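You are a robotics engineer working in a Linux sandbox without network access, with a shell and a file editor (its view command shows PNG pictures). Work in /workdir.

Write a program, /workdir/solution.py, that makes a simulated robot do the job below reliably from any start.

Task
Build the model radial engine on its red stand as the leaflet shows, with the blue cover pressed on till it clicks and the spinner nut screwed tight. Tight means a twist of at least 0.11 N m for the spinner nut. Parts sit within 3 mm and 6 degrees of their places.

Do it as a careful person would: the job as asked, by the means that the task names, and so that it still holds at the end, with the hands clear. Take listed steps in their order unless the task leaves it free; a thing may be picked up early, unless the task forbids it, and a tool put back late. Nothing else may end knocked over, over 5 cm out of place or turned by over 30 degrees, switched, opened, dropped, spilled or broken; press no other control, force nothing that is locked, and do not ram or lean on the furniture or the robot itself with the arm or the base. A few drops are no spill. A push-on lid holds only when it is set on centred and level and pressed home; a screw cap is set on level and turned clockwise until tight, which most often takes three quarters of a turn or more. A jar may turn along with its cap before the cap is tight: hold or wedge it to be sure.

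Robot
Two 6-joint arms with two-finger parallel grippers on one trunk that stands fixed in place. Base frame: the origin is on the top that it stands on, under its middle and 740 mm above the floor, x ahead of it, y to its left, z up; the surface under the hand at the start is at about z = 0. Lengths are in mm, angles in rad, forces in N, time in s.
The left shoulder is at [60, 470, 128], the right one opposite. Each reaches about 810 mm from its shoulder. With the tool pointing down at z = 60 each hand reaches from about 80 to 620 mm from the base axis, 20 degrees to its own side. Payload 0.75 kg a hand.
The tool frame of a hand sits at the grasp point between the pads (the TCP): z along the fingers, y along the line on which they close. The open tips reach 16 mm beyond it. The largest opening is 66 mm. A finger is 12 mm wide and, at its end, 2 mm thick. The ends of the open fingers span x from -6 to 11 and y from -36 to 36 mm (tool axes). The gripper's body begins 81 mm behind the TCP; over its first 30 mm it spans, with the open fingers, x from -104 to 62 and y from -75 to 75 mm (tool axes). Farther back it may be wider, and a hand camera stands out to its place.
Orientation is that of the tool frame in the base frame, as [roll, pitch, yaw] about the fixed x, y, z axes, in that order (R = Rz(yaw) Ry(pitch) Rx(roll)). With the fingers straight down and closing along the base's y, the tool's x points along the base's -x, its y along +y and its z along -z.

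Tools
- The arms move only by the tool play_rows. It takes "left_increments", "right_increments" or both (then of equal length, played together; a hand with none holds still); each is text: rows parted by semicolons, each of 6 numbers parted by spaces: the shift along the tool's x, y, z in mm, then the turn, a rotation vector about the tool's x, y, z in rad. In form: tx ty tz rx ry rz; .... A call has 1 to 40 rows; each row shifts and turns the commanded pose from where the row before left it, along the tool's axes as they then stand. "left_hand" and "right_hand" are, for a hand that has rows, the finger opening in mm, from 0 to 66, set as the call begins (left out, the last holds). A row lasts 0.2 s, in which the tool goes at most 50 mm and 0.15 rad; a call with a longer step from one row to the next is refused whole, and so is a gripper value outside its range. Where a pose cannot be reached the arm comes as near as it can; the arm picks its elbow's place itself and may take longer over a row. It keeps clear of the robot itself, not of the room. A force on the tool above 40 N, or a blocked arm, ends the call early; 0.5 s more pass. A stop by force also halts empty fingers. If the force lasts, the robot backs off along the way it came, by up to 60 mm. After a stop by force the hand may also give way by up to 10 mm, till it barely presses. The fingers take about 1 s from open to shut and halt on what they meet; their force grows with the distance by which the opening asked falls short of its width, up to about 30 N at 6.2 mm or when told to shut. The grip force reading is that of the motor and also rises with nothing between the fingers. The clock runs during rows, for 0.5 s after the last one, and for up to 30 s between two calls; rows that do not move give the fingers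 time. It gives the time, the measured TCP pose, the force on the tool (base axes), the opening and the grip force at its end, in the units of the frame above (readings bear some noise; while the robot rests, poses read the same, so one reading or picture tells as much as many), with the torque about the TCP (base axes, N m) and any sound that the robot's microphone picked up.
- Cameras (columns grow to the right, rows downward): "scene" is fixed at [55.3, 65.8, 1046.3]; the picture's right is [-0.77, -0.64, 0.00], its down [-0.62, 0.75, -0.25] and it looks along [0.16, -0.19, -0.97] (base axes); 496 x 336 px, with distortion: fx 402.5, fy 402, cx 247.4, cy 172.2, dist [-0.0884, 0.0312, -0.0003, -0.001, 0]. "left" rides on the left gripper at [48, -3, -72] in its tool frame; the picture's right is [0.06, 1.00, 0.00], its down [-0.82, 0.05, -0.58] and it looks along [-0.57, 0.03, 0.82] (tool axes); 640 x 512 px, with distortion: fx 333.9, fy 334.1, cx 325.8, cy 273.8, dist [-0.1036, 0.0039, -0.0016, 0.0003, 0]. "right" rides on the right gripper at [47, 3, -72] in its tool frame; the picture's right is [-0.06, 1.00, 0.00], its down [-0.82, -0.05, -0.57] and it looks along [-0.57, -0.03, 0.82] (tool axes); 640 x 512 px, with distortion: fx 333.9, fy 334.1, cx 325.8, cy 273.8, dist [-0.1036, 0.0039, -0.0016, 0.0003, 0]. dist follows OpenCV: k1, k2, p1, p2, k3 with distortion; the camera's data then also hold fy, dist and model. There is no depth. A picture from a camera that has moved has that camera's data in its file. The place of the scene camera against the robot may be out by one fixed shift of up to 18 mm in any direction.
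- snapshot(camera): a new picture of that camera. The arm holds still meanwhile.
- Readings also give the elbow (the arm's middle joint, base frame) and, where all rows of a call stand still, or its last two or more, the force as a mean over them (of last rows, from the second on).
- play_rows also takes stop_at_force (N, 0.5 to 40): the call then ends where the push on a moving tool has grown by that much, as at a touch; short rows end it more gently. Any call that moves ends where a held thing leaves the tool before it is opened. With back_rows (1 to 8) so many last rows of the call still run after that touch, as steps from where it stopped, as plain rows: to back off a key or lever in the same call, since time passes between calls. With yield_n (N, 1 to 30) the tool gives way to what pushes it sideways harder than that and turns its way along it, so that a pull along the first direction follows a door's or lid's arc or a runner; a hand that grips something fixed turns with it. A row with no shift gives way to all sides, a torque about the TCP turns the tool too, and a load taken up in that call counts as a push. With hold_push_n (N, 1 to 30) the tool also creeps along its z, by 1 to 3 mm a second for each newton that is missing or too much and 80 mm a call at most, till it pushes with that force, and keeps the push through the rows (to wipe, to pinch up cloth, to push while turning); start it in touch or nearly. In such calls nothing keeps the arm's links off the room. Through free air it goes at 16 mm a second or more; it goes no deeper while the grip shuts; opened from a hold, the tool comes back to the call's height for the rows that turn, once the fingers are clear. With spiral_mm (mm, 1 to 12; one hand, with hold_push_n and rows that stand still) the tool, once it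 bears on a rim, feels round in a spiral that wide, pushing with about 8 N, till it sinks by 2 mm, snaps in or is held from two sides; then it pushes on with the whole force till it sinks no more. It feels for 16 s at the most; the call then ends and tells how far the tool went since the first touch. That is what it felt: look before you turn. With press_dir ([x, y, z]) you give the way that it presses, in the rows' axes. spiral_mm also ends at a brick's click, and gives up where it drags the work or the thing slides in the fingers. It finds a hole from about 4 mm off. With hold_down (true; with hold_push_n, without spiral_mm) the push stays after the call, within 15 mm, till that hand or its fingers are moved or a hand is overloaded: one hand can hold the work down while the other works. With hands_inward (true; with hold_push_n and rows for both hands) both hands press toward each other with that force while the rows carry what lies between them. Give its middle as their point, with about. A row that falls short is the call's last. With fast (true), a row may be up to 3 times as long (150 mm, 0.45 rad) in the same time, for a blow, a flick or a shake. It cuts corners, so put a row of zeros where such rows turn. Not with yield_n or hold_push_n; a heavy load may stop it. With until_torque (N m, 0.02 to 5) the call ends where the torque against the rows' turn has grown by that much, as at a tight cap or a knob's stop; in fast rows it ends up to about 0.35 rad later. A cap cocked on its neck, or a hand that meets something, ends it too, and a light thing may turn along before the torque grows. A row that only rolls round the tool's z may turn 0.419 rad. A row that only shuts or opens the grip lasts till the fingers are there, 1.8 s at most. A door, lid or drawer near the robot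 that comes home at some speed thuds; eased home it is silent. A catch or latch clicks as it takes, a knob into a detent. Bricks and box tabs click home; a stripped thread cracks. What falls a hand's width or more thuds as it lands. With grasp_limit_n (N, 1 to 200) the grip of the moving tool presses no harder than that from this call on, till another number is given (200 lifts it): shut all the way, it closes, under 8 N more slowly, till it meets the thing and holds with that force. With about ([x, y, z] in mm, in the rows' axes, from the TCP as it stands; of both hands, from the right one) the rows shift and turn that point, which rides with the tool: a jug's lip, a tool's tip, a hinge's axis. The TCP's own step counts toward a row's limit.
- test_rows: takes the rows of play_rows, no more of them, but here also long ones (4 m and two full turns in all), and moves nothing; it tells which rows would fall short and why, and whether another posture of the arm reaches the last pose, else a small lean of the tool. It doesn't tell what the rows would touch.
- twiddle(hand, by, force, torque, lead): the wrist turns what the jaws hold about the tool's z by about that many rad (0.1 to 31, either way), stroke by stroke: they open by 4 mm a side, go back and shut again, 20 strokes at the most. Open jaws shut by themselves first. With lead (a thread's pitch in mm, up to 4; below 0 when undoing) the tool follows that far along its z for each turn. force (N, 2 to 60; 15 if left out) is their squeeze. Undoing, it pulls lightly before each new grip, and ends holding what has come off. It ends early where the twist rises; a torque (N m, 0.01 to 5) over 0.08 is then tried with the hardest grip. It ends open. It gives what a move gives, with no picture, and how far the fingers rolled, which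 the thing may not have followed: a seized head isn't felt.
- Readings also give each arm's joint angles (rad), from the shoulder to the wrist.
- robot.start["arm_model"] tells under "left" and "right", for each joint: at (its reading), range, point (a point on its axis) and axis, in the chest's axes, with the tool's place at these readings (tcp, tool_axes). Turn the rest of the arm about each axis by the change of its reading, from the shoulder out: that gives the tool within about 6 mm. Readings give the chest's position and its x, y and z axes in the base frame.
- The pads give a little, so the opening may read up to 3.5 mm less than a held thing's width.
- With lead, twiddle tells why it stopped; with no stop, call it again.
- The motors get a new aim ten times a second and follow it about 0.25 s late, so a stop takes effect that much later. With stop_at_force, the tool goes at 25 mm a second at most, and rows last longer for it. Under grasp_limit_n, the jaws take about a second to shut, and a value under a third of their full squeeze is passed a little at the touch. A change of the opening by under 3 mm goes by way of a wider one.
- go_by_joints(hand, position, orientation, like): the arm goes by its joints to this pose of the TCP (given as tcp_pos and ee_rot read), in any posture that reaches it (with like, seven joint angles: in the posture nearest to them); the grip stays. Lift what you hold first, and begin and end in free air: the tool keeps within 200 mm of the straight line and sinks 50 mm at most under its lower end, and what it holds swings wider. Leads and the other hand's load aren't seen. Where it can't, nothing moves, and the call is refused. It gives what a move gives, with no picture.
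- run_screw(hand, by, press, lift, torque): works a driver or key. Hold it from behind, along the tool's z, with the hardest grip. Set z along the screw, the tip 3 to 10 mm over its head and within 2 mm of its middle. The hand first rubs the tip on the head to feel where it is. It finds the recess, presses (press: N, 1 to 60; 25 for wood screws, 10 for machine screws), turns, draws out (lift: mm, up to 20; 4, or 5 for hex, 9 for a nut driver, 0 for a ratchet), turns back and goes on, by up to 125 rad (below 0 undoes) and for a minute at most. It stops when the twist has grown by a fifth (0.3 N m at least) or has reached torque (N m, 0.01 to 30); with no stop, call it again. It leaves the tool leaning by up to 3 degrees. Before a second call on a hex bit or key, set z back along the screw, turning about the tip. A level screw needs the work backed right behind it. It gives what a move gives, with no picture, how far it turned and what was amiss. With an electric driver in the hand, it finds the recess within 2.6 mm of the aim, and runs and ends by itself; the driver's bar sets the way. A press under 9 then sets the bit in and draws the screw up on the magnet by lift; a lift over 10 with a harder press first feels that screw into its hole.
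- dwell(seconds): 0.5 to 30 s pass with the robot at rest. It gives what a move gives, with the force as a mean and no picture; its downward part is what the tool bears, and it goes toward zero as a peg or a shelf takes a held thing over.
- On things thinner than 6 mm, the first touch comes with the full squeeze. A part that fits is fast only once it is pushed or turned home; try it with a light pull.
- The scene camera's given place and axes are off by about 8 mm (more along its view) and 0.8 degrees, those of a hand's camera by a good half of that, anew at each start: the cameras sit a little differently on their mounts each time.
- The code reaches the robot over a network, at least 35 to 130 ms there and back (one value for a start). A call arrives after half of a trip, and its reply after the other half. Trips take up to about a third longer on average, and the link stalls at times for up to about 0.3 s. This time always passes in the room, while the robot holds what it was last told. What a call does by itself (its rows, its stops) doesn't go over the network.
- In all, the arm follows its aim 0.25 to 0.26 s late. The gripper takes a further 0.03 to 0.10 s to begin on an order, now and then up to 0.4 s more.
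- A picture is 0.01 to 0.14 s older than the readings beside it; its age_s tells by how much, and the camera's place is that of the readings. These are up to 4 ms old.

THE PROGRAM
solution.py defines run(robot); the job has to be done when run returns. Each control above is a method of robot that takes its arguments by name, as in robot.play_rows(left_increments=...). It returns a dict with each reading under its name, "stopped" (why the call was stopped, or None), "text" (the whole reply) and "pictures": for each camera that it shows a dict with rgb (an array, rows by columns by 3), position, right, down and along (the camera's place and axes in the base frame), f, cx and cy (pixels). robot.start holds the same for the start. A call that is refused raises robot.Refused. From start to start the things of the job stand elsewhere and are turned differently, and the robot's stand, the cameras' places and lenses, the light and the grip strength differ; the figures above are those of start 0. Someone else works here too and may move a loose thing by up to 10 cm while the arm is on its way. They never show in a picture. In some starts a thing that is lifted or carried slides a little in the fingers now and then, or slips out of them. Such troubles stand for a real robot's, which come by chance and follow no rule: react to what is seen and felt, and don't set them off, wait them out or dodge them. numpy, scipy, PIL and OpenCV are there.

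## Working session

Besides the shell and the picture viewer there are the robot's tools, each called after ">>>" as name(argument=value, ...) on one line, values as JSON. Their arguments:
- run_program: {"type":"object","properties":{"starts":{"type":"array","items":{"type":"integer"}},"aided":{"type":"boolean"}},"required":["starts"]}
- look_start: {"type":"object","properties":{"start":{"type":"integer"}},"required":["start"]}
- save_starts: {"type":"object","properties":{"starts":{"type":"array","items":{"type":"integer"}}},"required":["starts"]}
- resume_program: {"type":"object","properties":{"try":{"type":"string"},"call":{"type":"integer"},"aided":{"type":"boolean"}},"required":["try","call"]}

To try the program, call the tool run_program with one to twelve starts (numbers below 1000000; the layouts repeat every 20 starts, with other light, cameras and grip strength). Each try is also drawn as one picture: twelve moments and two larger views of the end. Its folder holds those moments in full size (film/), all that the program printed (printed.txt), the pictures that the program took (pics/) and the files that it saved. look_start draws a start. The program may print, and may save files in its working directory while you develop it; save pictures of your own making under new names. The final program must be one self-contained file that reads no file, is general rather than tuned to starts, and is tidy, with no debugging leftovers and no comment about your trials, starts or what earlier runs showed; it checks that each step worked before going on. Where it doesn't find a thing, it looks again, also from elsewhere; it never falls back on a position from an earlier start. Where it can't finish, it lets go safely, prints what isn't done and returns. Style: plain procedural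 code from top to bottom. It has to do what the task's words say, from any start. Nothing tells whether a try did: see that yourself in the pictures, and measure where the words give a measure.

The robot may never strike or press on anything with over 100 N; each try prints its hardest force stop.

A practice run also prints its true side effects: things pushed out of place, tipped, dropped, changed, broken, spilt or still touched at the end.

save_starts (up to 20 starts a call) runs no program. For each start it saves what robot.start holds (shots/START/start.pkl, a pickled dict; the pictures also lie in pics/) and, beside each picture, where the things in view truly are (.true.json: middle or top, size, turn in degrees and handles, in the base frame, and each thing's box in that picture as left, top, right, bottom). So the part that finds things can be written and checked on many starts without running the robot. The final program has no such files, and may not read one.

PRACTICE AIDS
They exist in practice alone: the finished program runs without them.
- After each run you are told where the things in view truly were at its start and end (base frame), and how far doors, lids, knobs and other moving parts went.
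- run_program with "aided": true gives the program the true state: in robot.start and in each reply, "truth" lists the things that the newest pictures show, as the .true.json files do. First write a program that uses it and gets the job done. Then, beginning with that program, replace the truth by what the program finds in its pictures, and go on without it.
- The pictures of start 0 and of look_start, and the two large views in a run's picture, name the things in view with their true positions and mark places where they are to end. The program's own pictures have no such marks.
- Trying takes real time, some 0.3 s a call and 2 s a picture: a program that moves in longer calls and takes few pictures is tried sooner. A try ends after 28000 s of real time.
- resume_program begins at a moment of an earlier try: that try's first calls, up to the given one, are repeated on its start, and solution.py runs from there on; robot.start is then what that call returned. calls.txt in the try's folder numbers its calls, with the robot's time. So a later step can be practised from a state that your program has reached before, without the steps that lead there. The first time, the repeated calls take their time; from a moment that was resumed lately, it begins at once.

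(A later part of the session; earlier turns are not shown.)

```bash
cd /workdir/src; cat 50_find.py 55_survey.py
```

```text
# ---------------------------------------------------------------- finding the parts

MAT_COLOUR = np.float32([62, 95, 76])
COLOURS = dict(  # log of red over green, of blue over green and of brightness: middle, then spread
    mat=[(-.41, -.22, 4.2), (.07, .05, .4)], table=[(.15, -.29, 4.95), (.04, .05, .35)], blue=[(-.15, .12, 4.6), (.08, .06, .5)],
    grey=[(.02, -.04, 4.8), (.05, .06, .45)], black=[(.03, -.08, 3.3), (.12, .1, .45)], brass=[(.15, -1.2, 4.2), (.17, .4, .8)],
    orange=[(.46, -.48, 4.5), (.08, .15, .35)], red=[(.55, -.08, 4.1), (.15, .06, .4)])
LOOKS = dict(steel=dict(grey=1, black=.6, table=.1, mat=.1), shiny=dict(grey=1, black=.8, table=.8, mat=.8), black=dict(black=1, grey=.75),
             blue=dict(blue=1, grey=.2), red=dict(red=1),
             brass=dict(brass=1, grey=.25, orange=.2), copper=dict(orange=1, red=.3), wood=dict(orange=1, brass=.3, red=.2))


def develop(arm, pic):
    """Even out the camera's colour cast by the mat's green, and name the colour of each pixel."""
    pic.tones = cv2.GaussianBlur(np.float32(pic.rgb), (0, 0), .6) * np.float32(MAT_COLOUR / arm.green)
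    del pic.rgb
    r, g, b = cv2.split(np.log(cv2.GaussianBlur(pic.tones, (0, 0), .7) + 3))
    features = r - g, b - g, (r + g + b) / 3
    cost = [3.5 * np.log1p(sum(((f - m) / s) ** 2 for f, m, s in zip(features, *colour)) / 4) + np.log(np.prod(colour[1])).item()
            for colour in COLOURS.values()]
    pic.names = np.uint8(np.where(pic.free > 0, np.argmin(cost, 0), len(COLOURS)))


def colour_at(pic, X):
    """The index into COLOURS of what shows at each point; one beyond the last where nothing does."""
    u, v = np.moveaxis(np.int32(project(pic, X) + 1.5) - 1, -1, 0)
    rows, columns = pic.names.shape
    inside = (u >= 0) & (u < columns) & (v >= 0) & (v < rows)
    return np.where(inside, pic.names[v * inside, u * inside], len(COLOURS))


def likeness(paints, unseen):
    return np.array([[LOOKS[paint].get(name, 0) for name in COLOURS] + [unseen] for paint in paints], np.float32)


def colour_match(kind, T, pictures, count=150):
    """For each pose in T: how much of the shape's face has its own colours in the pictures."""
    pick = slice(0, None, len(kind.skin) // count + 1)
    X, normals = apply(T, kind.skin[pick]), kind.normals[pick] @ np.swapaxes(T[..., :3, :3], -1, -2)
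    table, total, weights = likeness(kind.paints[pick], .3), 0, 0
    for pic in pictures:
        to, names = pic.camera[:3, 3] - X, colour_at(pic, X)
        weight = np.maximum(np.sum(normals * to, -1), 0) / norm(to) ** 3 * np.where(names < len(COLOURS), 1, .3)
        total, weights = total + np.sum(weight * table[np.arange(len(table)), names], -1), weights + weight.sum(-1)
    return total / weights


def ground_height(X):
    return np.where(off_board(X) < 0, MAT, 0.)


def rested(kind, T):
    """The pose that a shape comes to when it is let down at T onto table and board."""
    points = np.vstack([kind.skin[::len(kind.skin) // 200 + 1], kind.corners]) - kind.middle
    T = T @ shift(*kind.middle)
    tips = np.c_[np.zeros((9, 3)), np.vstack([np.zeros(3), circle(2.5 * DEG, 0, 8)])]
    for _ in range(18):
        options = nudged(T, tips)
        X = apply(options, points)
        options[:, 2, 3] += (ground_height(X) - X[..., 2]).max(1)
        best = np.argmin(options[:, 2, 3] + .05 * (np.arange(9) > 0))
        T = options[best]
        if best == 0:
            break
    return T @ shift(*-kind.middle)


def best_views(pictures, X, count=3):
    """The pictures that show the points X best."""
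    def merit(pic):
        to = pic.camera[:3, 3] - X.mean(0)
        return np.mean(colour_at(pic, X) < len(COLOURS)) ** 2 * unit(to)[2] / norm(to)

    ranked = sorted(pictures, key=merit, reverse=True)[:count]
    return [pic for pic in ranked if merit(pic) > max(.4 * merit(ranked[0]), 5e-4)]


def spots_for(kind, pictures, places, cell=2.):
    """Where the pictures, laid flat, show a patch of this kind's colour and outline: position and heading, best first."""
    low, high = places.min(0) - kind.radius, places.max(0) + kind.radius
    X = np.stack(np.meshgrid(np.arange(low[0], high[0], cell), np.arange(low[1], high[1], cell), [0.], indexing='ij'), -1)[:, :, 0]
    plain = kind.paints != 'shiny'
    top = kind.skin[plain & (kind.normals[:, 2] > .5)]
    X[..., 2] = ground_height(X) * 1.3 + np.median(top[:, 2]) - kind.skin[:, 2].min()
    table, total, weights = likeness(set(kind.paints[plain]), 0).max(0), 0, 1e-6
    for pic in pictures:
        to, names = pic.camera[:3, 3] - X, colour_at(pic, X)
        weight = (names < len(COLOURS)) * unit(to)[..., 2] ** 4 / norm(to) ** 2 * 1e5
        total, weights = total + weight * table[names], weights + weight
    flat = np.float32(total / (weights + .03))
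    half, headings, scores = int(kind.radius / cell) + 6, np.arange(kind.headings) * np.pi / kind.headings, []
    for angle in headings:
        patch = np.zeros((2 * half + 1,) * 2, np.uint8)
        patch[tuple(np.int32(apply(turn(z=angle), kind.skin[plain & (kind.normals[:, 2] > -.5)] - kind.middle)[:, :2] / cell + half + .5).T)] = 1
        patch = cv2.morphologyEx(patch, cv2.MORPH_CLOSE, np.ones((2, 2)))
        halo = cv2.dilate(patch, np.ones((11, 11))) - cv2.dilate(patch, np.ones((3, 3)))
        scores.append(cv2.filter2D(flat, -1, patch / patch.sum() - halo / halo.sum()))
    score = np.max(scores, 0)
    peaks = np.argwhere((score == cv2.dilate(score, np.ones((13, 13)))) & (score > .1))
    spots = [Bag(at=X[i, j], heading=headings[np.argmax([s[i, j] for s in scores])], score=score[i, j]) for i, j in peaks]
    return sorted((s for s in spots if norm(places[:, :2] - s.at[:2]).min() < 30), key=lambda s: -s.score)


def levelled(kind, T):
    """T laid flat if it nearly is, and on the ground if it nearly is; also whether it lies flat."""
    ups = np.array([T[:3, :3] @ lie[2, :3] for lie in kind.lies + kind.odd_lies])
    up = ups[np.argmax(ups[:, 2])]
    flat = up[2] > np.cos(6 * DEG)
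    if flat:
        T = nudged(T @ shift(*kind.middle), np.r_[0, 0, 0, np.cross(up, UP)]) @ shift(*-kind.middle)
    X = apply(T, np.vstack([kind.skin, kind.corners]))
    gap = above_ground(X).min()
    return shift(z=-gap * (abs(gap) < 3.5)) @ T, flat


def judged(thing, T, pictures, prior, stages=(7, 4, 2.5)):
    fit = fit_shape(thing, T, pictures, prior, stages)
    fit.colour = colour_match(thing.kind, fit.pose, pictures, 400)
    fit.score = fit.match * fit.colour ** .5
    fit.good = fit.match > .42 and fit.colour > .42
    return fit


def pose_at(thing, spot, pictures, lies):
    """The best fit of a thing near a spot, whichever way it lies."""
    kind, fits = thing.kind, []
    for lie in lies:
        T = shift(*spot.at) @ turn(z=spot.heading) @ lie @ shift(*-kind.middle)
        for size in (1, .4):
            T = rested(kind, T)
            jolts = RANDOM.normal(size=(200, 6)) * [4, 4, 0, 0, 0, 5 / kind.radius] * size
            jolts[:, 2] = RANDOM.choice([0, 7], 200) * (off_board(spot.at) < 0)
            options = nudged(T, jolts)
            T = options[np.argsort(colour_match(kind, options, pictures))[-8:]].mean(0)
            T[:3, :3] = Rotation.from_matrix(T[:3, :3]).as_matrix()
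        sway = 12 if kind.headings > 1 else 6
        fit = judged(thing, T, pictures, near(T, 4, (sway, sway, 10)))
        sunk = -above_ground(apply(fit.pose, kind.corners)).min()
        fit.score -= .02 * max(sunk - 2, 0) + .01 * max(-sunk - 10, 0)
        fits.append(fit)
    return max(fits, key=lambda fit: fit.score)


def find(things, pictures, places, odd=False):
    """Give poses to lost things of one kind, as far as the pictures show such things at places not yet taken."""
    kind, fits = things[0].kind, []
    spots = [s for s in spots_for(kind, pictures, places)
             if off_furniture(s.at, S.arms[0].stand) > 3 and off_things(s.at[None])[0] > 2 and norm(s.at[:2]) > 60]
    for spot in spots[:len(things) + 3]:
        views = best_views(pictures, spot.at + kind.skin[::50] - kind.middle)
        if views and spot.score > .3:
            fit = pose_at(things[0], spot, views, kind.lies + kind.odd_lies * odd)
            dbg('  spot', kind.name, spot.at, '%.2f %.2f %.2f' % (spot.score, fit.match, fit.colour), told(fit.pose))  # DBG
            fits += [(fit.score * spot.score, fit.pose)] * int(fit.good)
    things = list(things)
    for _, T in sorted(fits, key=lambda fit: -fit[0]):
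        if things and np.mean(off_things(apply(T, kind.skin)) < -1) < .05:
            things.pop().pose = levelled(kind, T)[0]


def edge_match(thing, T, pic, blur):
    """For each pose in T, all near the thing's own: how well its outline lies on edges that are within blur pixels."""
    X, across = outline(thing.kind, apply(inv(thing.pose), pic.camera[:3, 3]), 90)
    shown = unobstructed(pic, apply(thing.pose, X), thing, S.things)
    if shown.sum() < 8:
        return np.ones(len(T))
    uv = project(pic, apply(T, X[shown]))
    step = blur * unit(project(pic, apply(T, (X + .1 * across)[shown])) - uv)
    inner, outer = sample(pic.tones, uv - step), sample(pic.tones, uv + step)
    change = norm(outer - inner) / ((inner + outer).mean(-1) / 2 + 20) * (np.minimum(inner, outer).max(-1) > 0)
    return np.mean(change / (change + .3), -1)


def refit(thing, pic, mm, degrees, axes=np.eye(4), pivot=None):
    """The best fit in one picture near the pose that the thing is thought to have. It may have shifted by about
    mm along the given axes, and turned by about degrees round a pivot in its own frame."""
    pivot = shift(*(thing.kind.middle if pivot is None else pivot))
    prior = near(thing.pose @ pivot, mm, degrees, axes)
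    scale = np.r_[np.broadcast_to(mm, 3), np.broadcast_to(degrees, 3) * DEG]

    def jolted(d):
        return nudged(thing.pose @ pivot, ((d * scale).reshape(-1, 2, 3) @ axes[:3, :3].T).reshape(-1, 6)) @ inv(pivot)

    jolts = RANDOM.normal(size=(900, 6)) * RANDOM.uniform(.4, 1.6, (900, 1))
    for blur, size in ((4, .35), (3, .2), (2, 0)):
        T = jolted(jolts)
        merit = edge_match(thing, T, pic, blur) * colour_match(thing.kind, T, [pic], 80) - .001 * norm(jolts) ** 2
        best = jolts[np.argsort(-merit)]
        jolts = np.vstack([best[:30], np.repeat(best[:30], 15, 0) + RANDOM.normal(size=(450, 6)) * size])
    starts = [np.zeros(6)]
    for d in best[:60]:
        if len(starts) < 5 and norm(np.array(starts) - d).min() > .8:
            starts.append(d)

    def best_fit(poses):
        fits = [judged(thing, T, [pic], lambda U: prior(U @ pivot), (5, 3.5, 2.5)) for T in poses]
        return max(fits, key=lambda fit: fit.score - .002 * np.sum(prior(fit.pose @ pivot) ** 2))

    fit = best_fit(jolted(np.array(starts)))
    if fit.points:
        sizes, ways = np.linalg.eigh(fit.weight * np.outer(*[np.repeat([1, 1 / thing.kind.radius], 3)] * 2))
        vague = ways.T[:2] * np.repeat([1, 1 / thing.kind.radius], 3)
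        fit = best_fit(nudged(fit.pose, np.array([(0, 0), (2, 0), (-2, 0), (0, 1.5), (0, -1.5)]) @ vague))
    return fit


# ---------------------------------------------------------------- calibration

MODEL_GUESS = np.r_[np.zeros(6), .015, 350, 0, 0, np.zeros(8)]
MODEL_SPREAD = np.r_[.03, .015, .015, .06, .04, .04, .008, 150, 150, 1.5, 4, 4, 5, .005, .005, .005, .004, .007]


def set_model(arm, x):
    arm.model = x
    arm.zero, arm.flex, arm.stand = x[:6], x[6], x[7:10]
    arm.mount = nudged(arm.given_mount, x[10:16])
    arm.base = shift(*arm.shoulder - arm.stand) @ turn(*x[16:]) @ shift(*-arm.shoulder)


def whitener(weight, least):
    return np.linalg.inv(np.linalg.cholesky(np.linalg.inv(weight) + np.diag(np.square(least))))


def fit_model(arm):
    """Joint zeros, flex, the stand's place and the camera's seat, from the measured camera poses."""
    q = np.array([s.q for s in arm.sightings])
    seen = np.array([s.camera for s in arm.sightings])
    whiten = np.array([whitener(s.weight, np.r_[np.where(s.sure, .4, 30), .4, .0015, .0015, .0015]) for s in arm.sightings])

    def misfit(x):
        set_model(arm, x)
        tips = arm.tips.whiten @ difference(arm.mount @ arm.tips.pose, np.eye(4)) if arm.tips else []
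        return np.r_[(whiten @ difference(seen, tool_at(arm, q) @ arm.mount)[..., None]).ravel(), tips, (x - MODEL_GUESS) / MODEL_SPREAD]

    arm.drift = np.zeros(6)
    fit = least_squares(misfit, arm.model, x_scale=MODEL_SPREAD, loss='soft_l1', f_scale=2., max_nfev=40)
    misfit(fit.x)
    if arm.tips: dbg(arm.name, 'misfit', np.sqrt(np.mean(fit.fun[:6 * len(q) + 6].reshape(-1, 6) ** 2, axis=1)).round(1), 'zero', arm.zero / DEG, 'stand', arm.stand, 'mount', arm.model[10:13])  # DBG


def learn_from(arm, pic):
    """Measure a picture's camera pose from the mat, and fit the arm's model to it. False if the mat doesn't tell it."""
    first = len(arm.sightings) < 3
    fit = camera_from_grid(pic, first)
    if fit is None or fit.share < .75:
        return False
    for reach in (200, 20) if first else (20,):
        squares, leads = squares_off(pic, fit.camera, reach)
        fit.camera = shift(*-squares) @ fit.camera
    if leads.min() < 10 * first:
        return False
    colour = np.median(pic.rgb[green(pic) * pic.free > 0], 0)
    arm.sightings.append(Bag(q=pic.q, camera=fit.camera, weight=fit.weight, sure=leads > 45, colour=colour))
    arm.green = np.median([s.colour for s in arm.sightings], 0)
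    fit_model(arm)
    return True


def learn_fingertips(arm, pictures):
    """Pin the camera's seat down by the open fingers, which stand out in the mean of many pictures."""
    mean = Bag(rgb=sum(np.float32(pic.rgb) for pic in pictures) / len(pictures), K=arm.lens.K, dist=arm.lens.dist,
               camera=arm.mount, free=np.ones(arm.lens.size, np.uint8))
    develop(arm, mean)
    fit = fit_shape(Bag(kind=S.kinds.fingertips, held=False), np.eye(4), [mean], near(np.eye(4), 2, 1), (12, 7, 4, 2.5), among=[])
    dbg('tips', difference(fit.pose, np.eye(4)) / [1, 1, 1, DEG, DEG, DEG], round(fit.match, 2), fit.points)  # DBG
    if fit.match > .3:
        arm.tips = Bag(pose=inv(arm.mount) @ fit.pose, whiten=whitener(fit.weight, [.1, .1, .1, .004, .02, .003]))
        fit_model(arm)


# ---------------------------------------------------------------- looking around

SIGHT = np.array([-np.sin(17 * DEG), 0, np.cos(17 * DEG)])
STANCES = np.array([upright(yaw * DEG, lean * DEG) @ turn(x=roll * DEG)
                    for yaw in range(0, 360, 20) for lean in (-20, -5, 10, 25) for roll in (-20, 0, 20)])


def viewpoints(arm, target, distance):
    """Joint angles at which the hand's camera sees target from that far, clear of the fingers."""
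    T = STANCES.copy()
    T[:, :3, 3] = target - T[:, :3, :3] @ (arm.mount[:3, 3] + distance * SIGHT)
    q = joints_for(arm, T)
    return q[within_reach(arm, T, q)]


def novelty(q, earlier):
    return np.min([norm((q - e) * [1, 1, 1, 1, 1, .4]) for e in earlier] + [np.full(len(q), 1.2)], 0)


def go_to_best(arm, options, merit):
    """Travel to the best of many joint angles that is free. False if none is."""
    for q in options[np.argsort(-merit)][:60]:
        if clearance(arm, tool_at(arm, q), OPEN) > 10 and route(arm, q, OPEN):
            travel(arm, q, OPEN)
            return True
    return False


def covered(arm, camera, places):
    """Which places a camera sees well, or each of many cameras."""
    to = camera[..., None, :3, 3] - places
    free = sample(past_fingers(arm, OPEN), project(arm.lens, places, camera)) > 0
    engine = norm(places[:, :2] + to[..., :2] * (45 / to[..., 2:])) < 50
    return free & ~engine & (norm(to) < 420) & (unit(to)[..., 2] > .68)


def survey(arm, places, pictures, take, distance=300):
    """Add pictures until nearly every place is in two of them."""
    for _ in range(9):
        seen = sum((covered(arm, pic.camera, places) for pic in pictures), np.zeros(len(places)))
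        want = np.maximum(2 - seen, 0) ** 2
        if want.sum() <= .1 * len(places):
            break
        options = np.vstack([viewpoints(arm, target, distance) for target in RANDOM.choice(places, 8, p=want / want.sum())])
        gain = covered(arm, tool_at(arm, options) @ arm.mount, places) @ want
        merit = gain * (.3 + novelty(options, [pic.q for pic in pictures])) / (8 + norm(options - arm.q))
        if not gain.any() or not go_to_best(arm, options, merit):
            break
        pictures.append(take(arm))
    return pictures


def work_area(arm):
    """Places on this arm's half of the table."""
    x, y = np.meshgrid(np.arange(70, 580, 25.), np.arange(-20, 430, 25.) * arm.side)
    X = np.c_[x.ravel(), y.ravel(), np.full(x.size, 15.)] - arm.stand
    return X[(off_furniture(X, arm.stand) > 10) & (norm(X[:, :2]) > STAND_RADIUS)]


def study(arm):
    pic = snapshot(arm)
    learn_from(arm, pic)
    return pic


def get_bearings(arm):
    """Calibrate an arm on the mat while it looks over its half of the table. Gives the pictures."""
    pictures, tried = [], []
    while len(pictures) < 3:
        options = viewpoints(arm, [0, 15 * arm.side, STAND_TOP], 310)
        merit = novelty(options, tried) - .15 * norm(options - arm.q) - .8 * tilt(tool_at(arm, options))
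        if len(tried) == 9 or not go_to_best(arm, options, merit):
            raise Trouble('the %s camera does not find the red stand on its mat' % arm.name)
        tried.append(arm.q)
        pic = snapshot(arm)
        if learn_from(arm, pic):
            pictures.append(pic)
    learn_fingertips(arm, survey(arm, work_area(arm), pictures, study))
    for pic in pictures:
        place_by_model(arm, pic)
        place_by_grid(arm, pic)
        develop(arm, pic)
    return pictures


def take_turn(arm):
    """Get the other arm out of the way."""
    for other in S.arms:
        if other is not arm and norm(other.q - other.home) > .15:
            travel(other, other.home)


def take_stock():
    """Calibrate both arms and find the parts."""
    pictures = []
    for arm in S.arms:
        take_turn(arm)
        pictures += get_bearings(arm)
    places = np.vstack([work_area(arm) for arm in S.arms])
    for name in ('exhaust', 'propeller', 'cover', 'ignition', 'cylinder', 'nut', 'housing', 'spacer'):
        find(S.parts[name], pictures, places)
    S.views = [Bag(camera=pic.camera, K=pic.K, dist=pic.dist, names=pic.names) for pic in pictures]


def search(thing):
    """Look for a part: first around where it was last, then all over the table."""
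    for reach in (130, np.inf) if thing.last is not None else (np.inf,):
        middle = np.zeros(3) if thing.last is None else thing.last
        for arm in sorted(S.arms, key=lambda arm: norm(arm.shoulder - arm.stand - middle)):
            places = work_area(arm)
            places = places[norm((places - middle)[:, :2]) < reach]
            if thing.pose is None and len(places):
                take_turn(arm)
                pictures = survey(arm, places, [], look, 260)
                if pictures:
                    find([thing], pictures, places, odd=True)
    if thing.pose is None:
        raise Trouble('the %s is nowhere to be seen' % thing.kind.name)


def lose(thing):
    thing.last, thing.pose, thing.held, thing.failed = thing.pose[:3, 3], None, False, []
```

```bash
cd /workdir/src; cat 60_plan.py 70_handle.py
```

```text
# ---------------------------------------------------------------- planning grips

TIP = shift(*-FINGERTIP)
HOVER, LIFT = 40., 34.
ROOM_TO_TAKE, ROOM_TO_LEAVE = 12., 7.
DETOUR = 1.5
DRAG = 21 * DEG  # the nut takes the propeller about this far along as it gets tight


def grips(options):
    """Tool poses in a part's frame, with the part's width there and how much worse than the best each is."""
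    poses, gaps, costs, seating = map(np.array, zip(*options))
    return Bag(poses=poses, gaps=gaps, costs=costs, seating=seating)


def side_grips(gap, heights, yaws=(0,)):
    return grips([(shift(z=height + 5 * abs(np.sin(lean))) @ upright(yaw, lean) @ TIP, gap,
                   ((lean - .1) / .7) ** 2 + 4 * yaw ** 2 + .15 * (height - heights[0]), abs(lean) < .75)
                  for lean in np.arange(-50, 51, 10) * DEG for height in heights for yaw in yaws])


def ring_grips():
    return grips([(shift(0, -56.5, 5) @ turn(x=roll * DEG) @ upright(yaw, lean * DEG) @ shift(z=6) @ TIP, 10, (lean / 15) ** 2, True)
                  for roll in (10, 20, 30) for yaw in (0, np.pi) for lean in (-15, 0, 15)])


def cylinder_grips():
    """Across the barrel, with the camera over the foot to seat it; and from end to end, to roll it over."""
    across = [(shift(-8, 0, 0) @ turn(x=roll * DEG) @ upright(yaw, lean * DEG) @ shift(z=5) @ TIP, 23,
               (wrap(roll, 180) / 30) ** 2 + ((lean - 12) / 35) ** 2 + .3 * (yaw != 0), abs(roll) < 90 and abs(lean) < 40 and yaw == 0)
              for roll in (-20, -10, 0, 10, 20, 180) for yaw in (np.pi, 0) for lean in (-48, -32, -24, -16, -8, 0, 8, 16, 24, 32, 48)]
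    along = [(turn(x=roll * DEG) @ upright(yaw) @ TIP, 56.6, 1., False) for roll in range(0, 360, 10) for yaw in (np.pi / 2, -np.pi / 2)]
    return grips(across + along)


def teach_handling(kinds):
    """For each kind: its grips, the turns that leave it the same, its seat on the engine, the point that goes
    in first, and its gates: the heights over the seat at which it meets something narrow, and how true it must be there."""
    round_about = 24
    for kind, holds, count, seat, gates in (
            (kinds.exhaust, ring_grips(), round_about, shift(z=33), [(6, .6)]),
            (kinds.cylinder, cylinder_grips(), 1, shift(53.4, 0, 57.5), [(18.5, .33)]),
            (kinds.cover, side_grips(31.8, [9.5]), round_about, shift(z=67.5), [(67.5, .9), (38.5, .4)]),
            (kinds.ignition, side_grips(44.8, [1.2]), round_about, shift(z=74.3), [(12.8, .45)]),
            (kinds.housing, side_grips(32.5, [1.5]), round_about, shift(z=87), [(48, .9), (19, .4)]),
            (kinds.propeller, side_grips(25.5, [2.5, 5, 8], (-.25, 0, .25)), 2, shift(z=106) @ turn(z=np.pi / 2 + DRAG), [(29, .35)]),
            (kinds.spacer, side_grips(22.7, [1.2]), round_about, shift(z=119), [(16, .4)]),
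            (kinds.nut, side_grips(25.8, [1.5]), round_about, shift(z=133), [(2, .35)])):
        kind.grips, kind.seat, kind.gates = holds, seat, gates
        kind.turns = np.array([turn(z=2 * np.pi * k / count) for k in range(count)])
        kind.nose = (-26.5, 0, -9) if kind is kinds.cylinder else (0, 0, 0)


def seen_free(X):
    """Whether some picture showed bare ground behind each of these points."""
    free = np.zeros(X.shape[:-1], bool)
    for pic in S.views:
        eye = pic.camera[:3, 3]
        behind = X + (X - eye) * (X[..., 2:] - MAT / 2) / (eye[2] - X[..., 2:])
        free |= colour_at(pic, X) == np.where(off_board(behind) < 0, list(COLOURS).index('mat'), list(COLOURS).index('table'))
    return free


def strain(arm, T, rise):
    """How awkward these tool poses are; infinite where the arm cannot reach them, or not from behind and above."""
    q = joints_for(arm, T)
    able = within_reach(arm, T, q) & (T[..., 2, 2] < -.45)
    for other in (T @ shift(z=-HOVER), shift(z=rise) @ T):
        able &= within_reach(arm, other, joints_for(arm, other))
    cost = (np.arccos(np.clip(-T[..., 2, 2], -1, 1)) / .9) ** 2 + 2 * np.maximum(.9 - q[..., 2], 0) + .15 * q[..., 3] ** 2
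    return np.where(able, cost, np.inf)


def crowding(arm, T, opening, thing):
    """How cramped the hand is at each of these poses and behind them; infinite where it doesn't fit."""
    room = np.minimum(*[clearance(arm, T @ shift(z=-back), min(opening, OPEN), but=[thing]) for back in (0, HOVER / 2)])
    return np.where(room > 1, .25 * np.maximum(4.5 - room, 0), np.inf)


def visits(arm, thing, poses, room, rise, usable=True):
    """The cost of having the hand at the thing, for each of its poses (rows) and grips (columns)."""
    holds = thing.kind.grips
    T = poses[:, None] @ holds.poses
    cost = np.where(usable, strain(arm, T, rise), np.inf)
    for gap in np.unique(holds.gaps):
        rows, columns = np.nonzero(np.isfinite(cost) & (holds.gaps == gap))
        for first in range(0, len(rows), 60):
            some = rows[first:first + 60], columns[first:first + 60]
            cost[some] += crowding(arm, T[some], gap + room, thing)
    return cost


def taking(arm, thing):
    """Like visits, for picking the thing up. Unseen spots and grips that have failed count against."""
    kind = thing.kind
    poses = thing.pose @ kind.turns
    cost = visits(arm, thing, poses, ROOM_TO_TAKE, lift_for(thing))
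    rows, columns = np.nonzero(np.isfinite(cost))
    T = poses[rows] @ kind.grips.poses[columns]
    if len(T) and not on_stand(thing):
        tips = np.array([(x, y, 16.) for x in (-2, 3, 8) for y in (-1, 1)]) * (kind.grips.gaps[columns, None, None] * [0, .5, 0] + [1, 7, 1])
        cost[rows, columns] += 1.2 * (1 - seen_free(apply(T, tips)).mean(1))
    for failed in thing.failed:
        cost[rows, columns] += np.exp(-(norm(T[:, :3, :3] - failed[:3, :3]).sum(1) / 1.2) ** 2)
    return cost


def lift_for(thing):
    """How far a thing must rise to come free of pegs, or of the engine if it is on it."""
    if not on_stand(thing):
        return LIFT
    return max(clear_height(thing.kind) + thing.kind.seat[2, 3] - thing.pose[2, 3], 10)


def clear_height(kind):
    """The height over its seat from which a part is let down."""
    return (kind.gates[0][0] if kind is S.kinds.cylinder else SHAFT_TOP - kind.seat[2, 3]) + 10


def parking_poses(thing, lie):
    """Poses on bare mat where the thing could be put down, to be taken again."""
    kind = thing.kind
    x, y = np.meshgrid(np.arange(-140, 80, 30.), np.arange(-210, 211, 30.))
    spots = np.c_[x.ravel(), y.ravel(), np.full(x.size, MAT)]
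    around = spots[:, None] + np.vstack([circle(r, 2) for r in np.linspace(8, min(kind.radius + 6, 62), 4)])
    bare = ((seen_free(around).mean(1) > .97) & (off_things(around + [0, 0, 10], [thing]).min(1) > 10)
            & (norm(spots[:, :2]) > STAND_RADIUS + 45))
    spots = spots[bare][np.argsort(norm(spots[bare] - [-60, 0, 0]))][:12]
    rest = shift(z=-apply(lie, kind.corners)[:, 2].min()) @ lie
    return np.array([shift(*spot) @ turn(z=yaw * DEG) @ rest for spot in spots for yaw in range(0, 360, 30)]).reshape(-1, 4, 4)


def parking_table(thing):
    """Parking poses, and the cost of having a hand there, by pose, arm and grip."""
    kind, holds, poses, costs = thing.kind, thing.kind.grips, [], []
    for lie in kind.lies[::2] if tilt(thing.pose) > 45 * DEG else kind.lies[:1]:
        floor = apply(lie, kind.corners)[:, 2].min()
        hands = [apply(lie @ G, np.vstack([fingers(min(gap + ROOM_TO_TAKE, OPEN)), S.body])) for G, gap in zip(holds.poses, holds.gaps)]
        base = np.where([X[:, 2].min() > floor + 1 for X in hands], holds.costs, np.inf)
        for P in parking_poses(thing, lie):
            poses.append(P)
            costs.append([strain(arm, P @ holds.poses, LIFT) + base for arm in S.arms])
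    return np.array(poses), np.array(costs)


def move_of(thing, takes, which, goal, cost, parking):
    a, g = which
    holds = thing.kind.grips
    return Bag(arm=S.arms[a], thing=thing, turn=thing.kind.turns[np.argmin(takes[a, :, g])], grip=holds.poses[g], gap=holds.gaps[g],
               goal=goal, cost=cost, parking=parking)


def best_of(cost):
    return np.unravel_index(np.argmin(cost), cost.shape)


def by_parking(thing, takes, seating):
    """The best move to a parking pose from which the thing gets to its seat in at most three more; None if there is none."""
    holds, checked = thing.kind.grips, set()
    poses, at = parking_table(thing)
    for _ in range(400 * bool(len(poses))):
        via = np.full_like(at, np.inf)
        for _ in range(3):
            onward = at + np.minimum(seating, via.min(0))
            via = at + onward.min((1, 2), keepdims=True) + DETOUR
        total = via + takes.min(1)
        p, *first = best_of(total)
        if not np.isfinite(total.min()):
            break
        unchecked = {(p, *first), (p, *best_of(onward[p]))} - checked
        if not unchecked:
            return move_of(thing, takes, first, poses[p], total.min(), True)
        for p, a, g in unchecked:
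            at[p, a, g] += crowding(S.arms[a], poses[p] @ holds.poses[g], holds.gaps[g] + ROOM_TO_TAKE, thing)
        checked |= unchecked
    return None


def plan(things, seat):
    """The best next move to bring one of these like things to a seat: straight there, or to a parking pose first."""
    kind, moves = things[0].kind, []
    goals = seat @ kind.turns
    gives = np.array([visits(arm, things[0], S.engine.pose @ goals, ROOM_TO_LEAVE, clear_height(kind), kind.grips.seating) for arm in S.arms])
    seating = gives.min(1) + kind.grips.costs
    takes = [np.array([taking(arm, thing) for arm in S.arms]) for thing in things]
    for thing, take in zip(things, takes):
        cost = take.min(1) + seating
        a, g = best_of(cost)
        moves.append(move_of(thing, take, (a, g), goals[np.argmin(gives[a, :, g])], cost[a, g], False))
    for thing, take in sorted(zip(things, takes), key=lambda pair: (pair[1] + kind.grips.costs).min()):
        best = min(move.cost for move in moves)
        if best > seating.min() + DETOUR * (1.5 + thing.parked) and not any(move.parking for move in moves):
            moves += filter(None, [by_parking(thing, take, seating)])
    best = min(moves, key=lambda move: move.cost)
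    if not np.isfinite(best.cost):
        raise Trouble('no hand can take the %s as it lies' % kind.name)
    return best


# ---------------------------------------------------------------- picking and placing

def check_in_hand(arm, pic, give=1.):
    """Measure how the load sits in the fingers: much as it did, unless the picture shows plainly that it has slid."""
    thing, tool = arm.load, tool_at(arm)
    thing.pose = tool @ thing.in_hand
    pads = shift(*apply(inv(thing.in_hand), PADS))
    prior = near(thing.pose @ pads, np.array([.6, .3, .6]) * give, np.array([1.5, 2.5, 1.5]) * give, tool)
    stayed = judged(thing, thing.pose, [pic], lambda T: prior(T @ pads), (4, 2.5))
    slid = refit(thing, pic, (2.5, .5, 3), (4, 8, 2.5), tool, pads[:3, 3])
    fit = slid if slid.score > stayed.score + .03 else stayed
    dbg('   in hand', 'SLID' if fit is slid else '', told(inv(tool) @ fit.pose, thing.in_hand), '%.2f %.2f (%.2f %.2f)' % (fit.match, fit.colour, stayed.score, slid.score), 'w', arm.width, truth_near(thing.kind, fit.pose))  # DBG
    if fit.match > .3:
        thing.pose, thing.in_hand = fit.pose, inv(tool) @ fit.pose


def check_engine(pic):
    """Measure where the engine stands; it is loose on the mat."""
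    flat = shift(*S.engine.pose[:2, 3]) @ turn(z=heading(S.engine.pose))
    fit = fit_shape(S.engine, flat, [pic], near(flat, (1.5, 1.5, .5), (.1, .1, 2)), count=500)
    dbg('   engine', told(fit.pose), '%.2f' % fit.match, fit.points, 'grid', getattr(pic, 'grid', None))  # DBG
    if fit.match > .25:
        moved, S.engine.pose = fit.pose @ inv(S.engine.pose), fit.pose
        for thing in S.things[1:]:
            if thing.pose is not None and not thing.held and on_stand(thing):
                thing.pose = moved @ thing.pose


def check_place(arm, thing):
    """Look at a part that should lie before the hand, and measure its pose. False if it isn't there."""
    pic = look(arm)
    if on_stand(thing):
        check_engine(pic)
        fit = refit(thing, pic, (1.2, 1.2, 2.5), (3, 3, 4))
    else:
        sway = 2 if levelled(thing.kind, thing.pose)[1] else 5
        fit = refit(thing, pic, (4, 4, .8), (sway, sway, 8))
    dbg('   place', thing.kind.name, told(fit.pose), 'moved', told(fit.pose, thing.pose), '%.2f %.2f' % (fit.match, fit.colour), truth_near(thing.kind, fit.pose))  # DBG
    if fit.good:
        thing.pose = fit.pose
    return fit.good


def reach_round(arm, T):
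    """Bring the open fingers to the tool pose T, along their own direction. False if they don't get there."""
    glide(arm, T @ shift(z=-22), 7)
    settle(arm, T @ shift(z=-22), 1.8, 4, 2.5 * DEG, tries=2)
    glide(arm, T, 4, rest=2)
    settle(arm, T, 1.3, .8, 2.5 * DEG, tries=3)
    miss = apply(inv(T) @ tool_at(arm), FINGERTIP) - FINGERTIP
    dbg('   at grip', miss)  # DBG
    return norm(miss) < 4


def pick_up(move):
    arm, thing = move.arm, move.thing
    thing.pose = thing.pose @ move.turn
    opening, planned = min(move.gap + ROOM_TO_TAKE, OPEN), thing.pose @ move.grip
    thing.failed.append(planned)
    take_turn(arm)
    travel(arm, joints_for(arm, planned @ shift(z=-HOVER)), opening)
    if not check_place(arm, thing):
        lose(thing)
        raise Trouble('the %s is not where it was' % thing.kind.name)
    T = thing.pose @ move.grip
    if norm((T - planned)[:3, 3]) > 8 or clearance(arm, T, opening, but=[thing]) < -.5:
        thing.failed.pop()
        raise Trouble('the %s has shifted' % thing.kind.name)
    if not reach_round(arm, T):
        raise Trouble('the fingers did not get round the %s' % thing.kind.name)
    set_grip(arm, 0, 4, grasp_limit_n=200)
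    dbg('   shut', arm.width, arm.squeeze)  # DBG
    if not move.gap - 7.5 < arm.width < move.gap + 3:
        raise Trouble('the fingers did not close on the %s' % thing.kind.name)
    tool, lift = tool_at(arm), lift_for(thing)
    thing.in_hand = inv(tool) @ thing.pose
    thing.in_hand[1, 3] -= apply(inv(tool) @ T, FINGERTIP)[1]
    thing.held, thing.gap, arm.load = True, arm.width, thing
    plunge(arm, shift(z=min(lift, 14)) @ tool, FINGERTIP)
    glide(arm, shift(z=lift) @ tool, 6)
    check_in_hand(arm, look(arm), 2)
    thing.failed = []


def let_go(arm):
    """Open the fingers a little and draw back."""
    thing = arm.load
    relax(arm)
    thing.pose, thing.held, arm.load = tool_at(arm) @ thing.in_hand, False, None
    set_grip(arm, thing.gap + 1 + ROOM_TO_LEAVE)
    glide(arm, tool_at(arm) @ shift(z=-HOVER), 6)


def holding_at(thing, T, height):
    """The tool pose that holds a thing so high over the pose T."""
    return shift(z=height) @ T @ inv(thing.in_hand)


def park(move):
    arm, thing = move.arm, move.thing
    travel(arm, joints_for(arm, holding_at(thing, move.goal, LIFT)))
    check_in_hand(arm, look(arm))
    glide(arm, holding_at(thing, move.goal, 5), 6)
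    settle(arm, holding_at(thing, move.goal, 5), 4, 3, 2.5 * DEG, tries=1)
    plunge(arm, holding_at(thing, move.goal, -1.5))
    let_go(arm)
    thing.pose, thing.parked = levelled(thing.kind, thing.pose)[0], thing.parked + 1
    if not check_place(arm, thing):
        lose(thing)


def sight(arm, goal):
    """Measure the load and the engine in one picture, and make sure that the load can still be seated as it is held."""
    thing, pic = arm.load, look(arm)
    check_in_hand(arm, pic)
    check_engine(pic)
    T = holding_at(thing, S.engine.pose @ goal, 0)
    if joints_for(arm, T)[2] < .45 or clearance(arm, T, thing.gap + 1, but=[thing]) < -2.5:
        raise Trouble('the %s has slid too far in the fingers' % thing.kind.name)


def off_seat(arm, goal):
    """Where the load's leading point is, against where it has to end."""
    nose = arm.load.kind.nose
    return apply(tool_at(arm) @ arm.load.in_hand, nose) - apply(S.engine.pose @ goal, nose)


def pass_gate(arm, goal, gate, across):
    """Line the load up just over a narrow place and let it in; failing that, feel around it."""
    thing = arm.load
    if off_seat(arm, goal)[2] > gate + 15:
        glide(arm, holding_at(thing, S.engine.pose @ goal, gate + 5), 4, free=False)
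        sight(arm, goal)
    for aside in np.vstack([np.zeros((2, 3)), circle(.9, 0, 4), circle(1.5, 0, 5)]):
        T, nose = holding_at(thing, S.engine.pose @ goal @ shift(*aside), gate), apply(thing.in_hand, thing.kind.nose)
        settle(arm, shift(z=4) @ T, 2.5, 2, 1.5 * DEG, nose)
        line_up(arm, nose, apply(T, nose), across)
        dbg('   over gate', off_seat(arm, goal))  # DBG
        swing(arm, nose, off_seat(arm, goal)[2] - gate + 4.5)
        dbg('   by arm', off_seat(arm, goal))  # DBG
        sight(arm, goal)
        dbg('   gate', gate, off_seat(arm, goal))  # DBG
        if off_seat(arm, goal)[2] < max(gate - 2.3, .9):
            return
        swing(arm, nose, off_seat(arm, goal)[2] - gate - 4)
        sight(arm, goal)
    raise Trouble('the %s does not go in' % thing.kind.name)


def snap_on(arm, nose, clicks):
    """Press ever harder till there has been a click."""
    for force in (6, 10, 15, 20, 26, 32):
        if S.clicks == clicks:
            bear_down(arm, force, nose, 3)
    return S.clicks > clicks


def insert(move):
    arm, thing, goal, clicks = move.arm, move.thing, move.goal, S.clicks
    travel(arm, joints_for(arm, holding_at(thing, S.engine.pose @ goal, clear_height(thing.kind))))
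    sight(arm, goal)
    for gate, across in thing.kind.gates:
        pass_gate(arm, goal, gate, across)
    nose = apply(thing.in_hand, thing.kind.nose)
    if off_seat(arm, goal)[2] > 18:
        glide(arm, holding_at(thing, S.engine.pose @ goal, 7), 4, free=False)
    plunge(arm, holding_at(thing, S.engine.pose @ goal, -2), nose)
    thing.loose = thing.kind is S.kinds.cover and not snap_on(arm, nose, clicks)
    dbg('   down', off_seat(arm, goal))  # DBG
    let_go(arm)
    if not check_place(arm, thing):
        lose(thing)
        raise Trouble('the %s did not stay on the engine' % thing.kind.name)
    dbg('   ON', thing.kind.name, told(inv(S.engine.pose @ goal) @ thing.pose))  # DBG


def is_seated(thing, seat):
    off = inv(S.engine.pose @ seat) @ thing.pose
    return norm(off[:2, 3]) < 3 and abs(off[2, 3]) < 2.8 and tilt(off) < 8 * DEG and not thing.loose


def put_aside(arm):
    """Put the load down on bare mat."""
    thing = arm.load
    thing.pose = tool_at(arm) @ thing.in_hand
    poses = parking_poses(thing, max(thing.kind.lies[::2], key=lambda lie: thing.pose[2, :3] @ lie[2, :3]))
    cost = strain(arm, poses @ inv(thing.in_hand), LIFT)
    if on_stand(thing):
        glide(arm, shift(z=lift_for(thing)) @ tool_at(arm), 4, free=False)
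    for P in poses[np.argsort(cost)][:np.isfinite(cost).sum()]:
        if clearance(arm, P @ inv(thing.in_hand), thing.gap + ROOM_TO_LEAVE, but=[thing]) > -2.5:
            return park(Bag(arm=arm, thing=thing, goal=P))


def recover():
    """After a mishap: hands empty and clear."""
    for arm in S.arms:
        for step in (put_aside, put_aside, let_go):
            try:
                if arm.load:
                    step(arm)
            except Trouble as trouble:
                print('While clearing up:', trouble)
        if clearance(arm, tool_at(arm), arm.width) < 10:
            if arm.grip < arm.width - 3:
                set_grip(arm, arm.width + ROOM_TO_LEAVE)
            glide(arm, tool_at(arm) @ shift(z=-HOVER), 6)


def mount(name, slot):
    """Bring a loose part of this kind to its seat on the engine."""
    things = [thing for thing in S.parts[name] if not thing.done]
    seat = turn(z=slot * SECTOR) @ things[0].kind.seat
    for _ in range(12):
        for thing in things:
            if thing.pose is None and (thing.last is not None or all(other.pose is None for other in things)):
                search(thing)
        try:
            found = [thing for thing in things if thing.pose is not None]
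            begun = [thing for thing in found if thing.parked or on_stand(thing)]
            move = plan(begun or found, seat)
            dbg('MOVE', move.arm.name, move.thing.kind.name, told(move.thing.pose), 'park ' + told(move.goal) if move.parking else 'seat', '%.1f' % move.cost, 'grip', told(move.grip @ turn(y=np.pi)))  # DBG
            pick_up(move)
            if move.parking:
                park(move)
            else:
                insert(move)
                if is_seated(move.thing, seat):
                    move.thing.done = True
                    return
        except Trouble as trouble:
            print('Trying again:', trouble)
            dbg('TROUBLE', trouble)  # DBG
            recover()
    raise Trouble('the %s could not be fitted' % things[0].kind.name)
```

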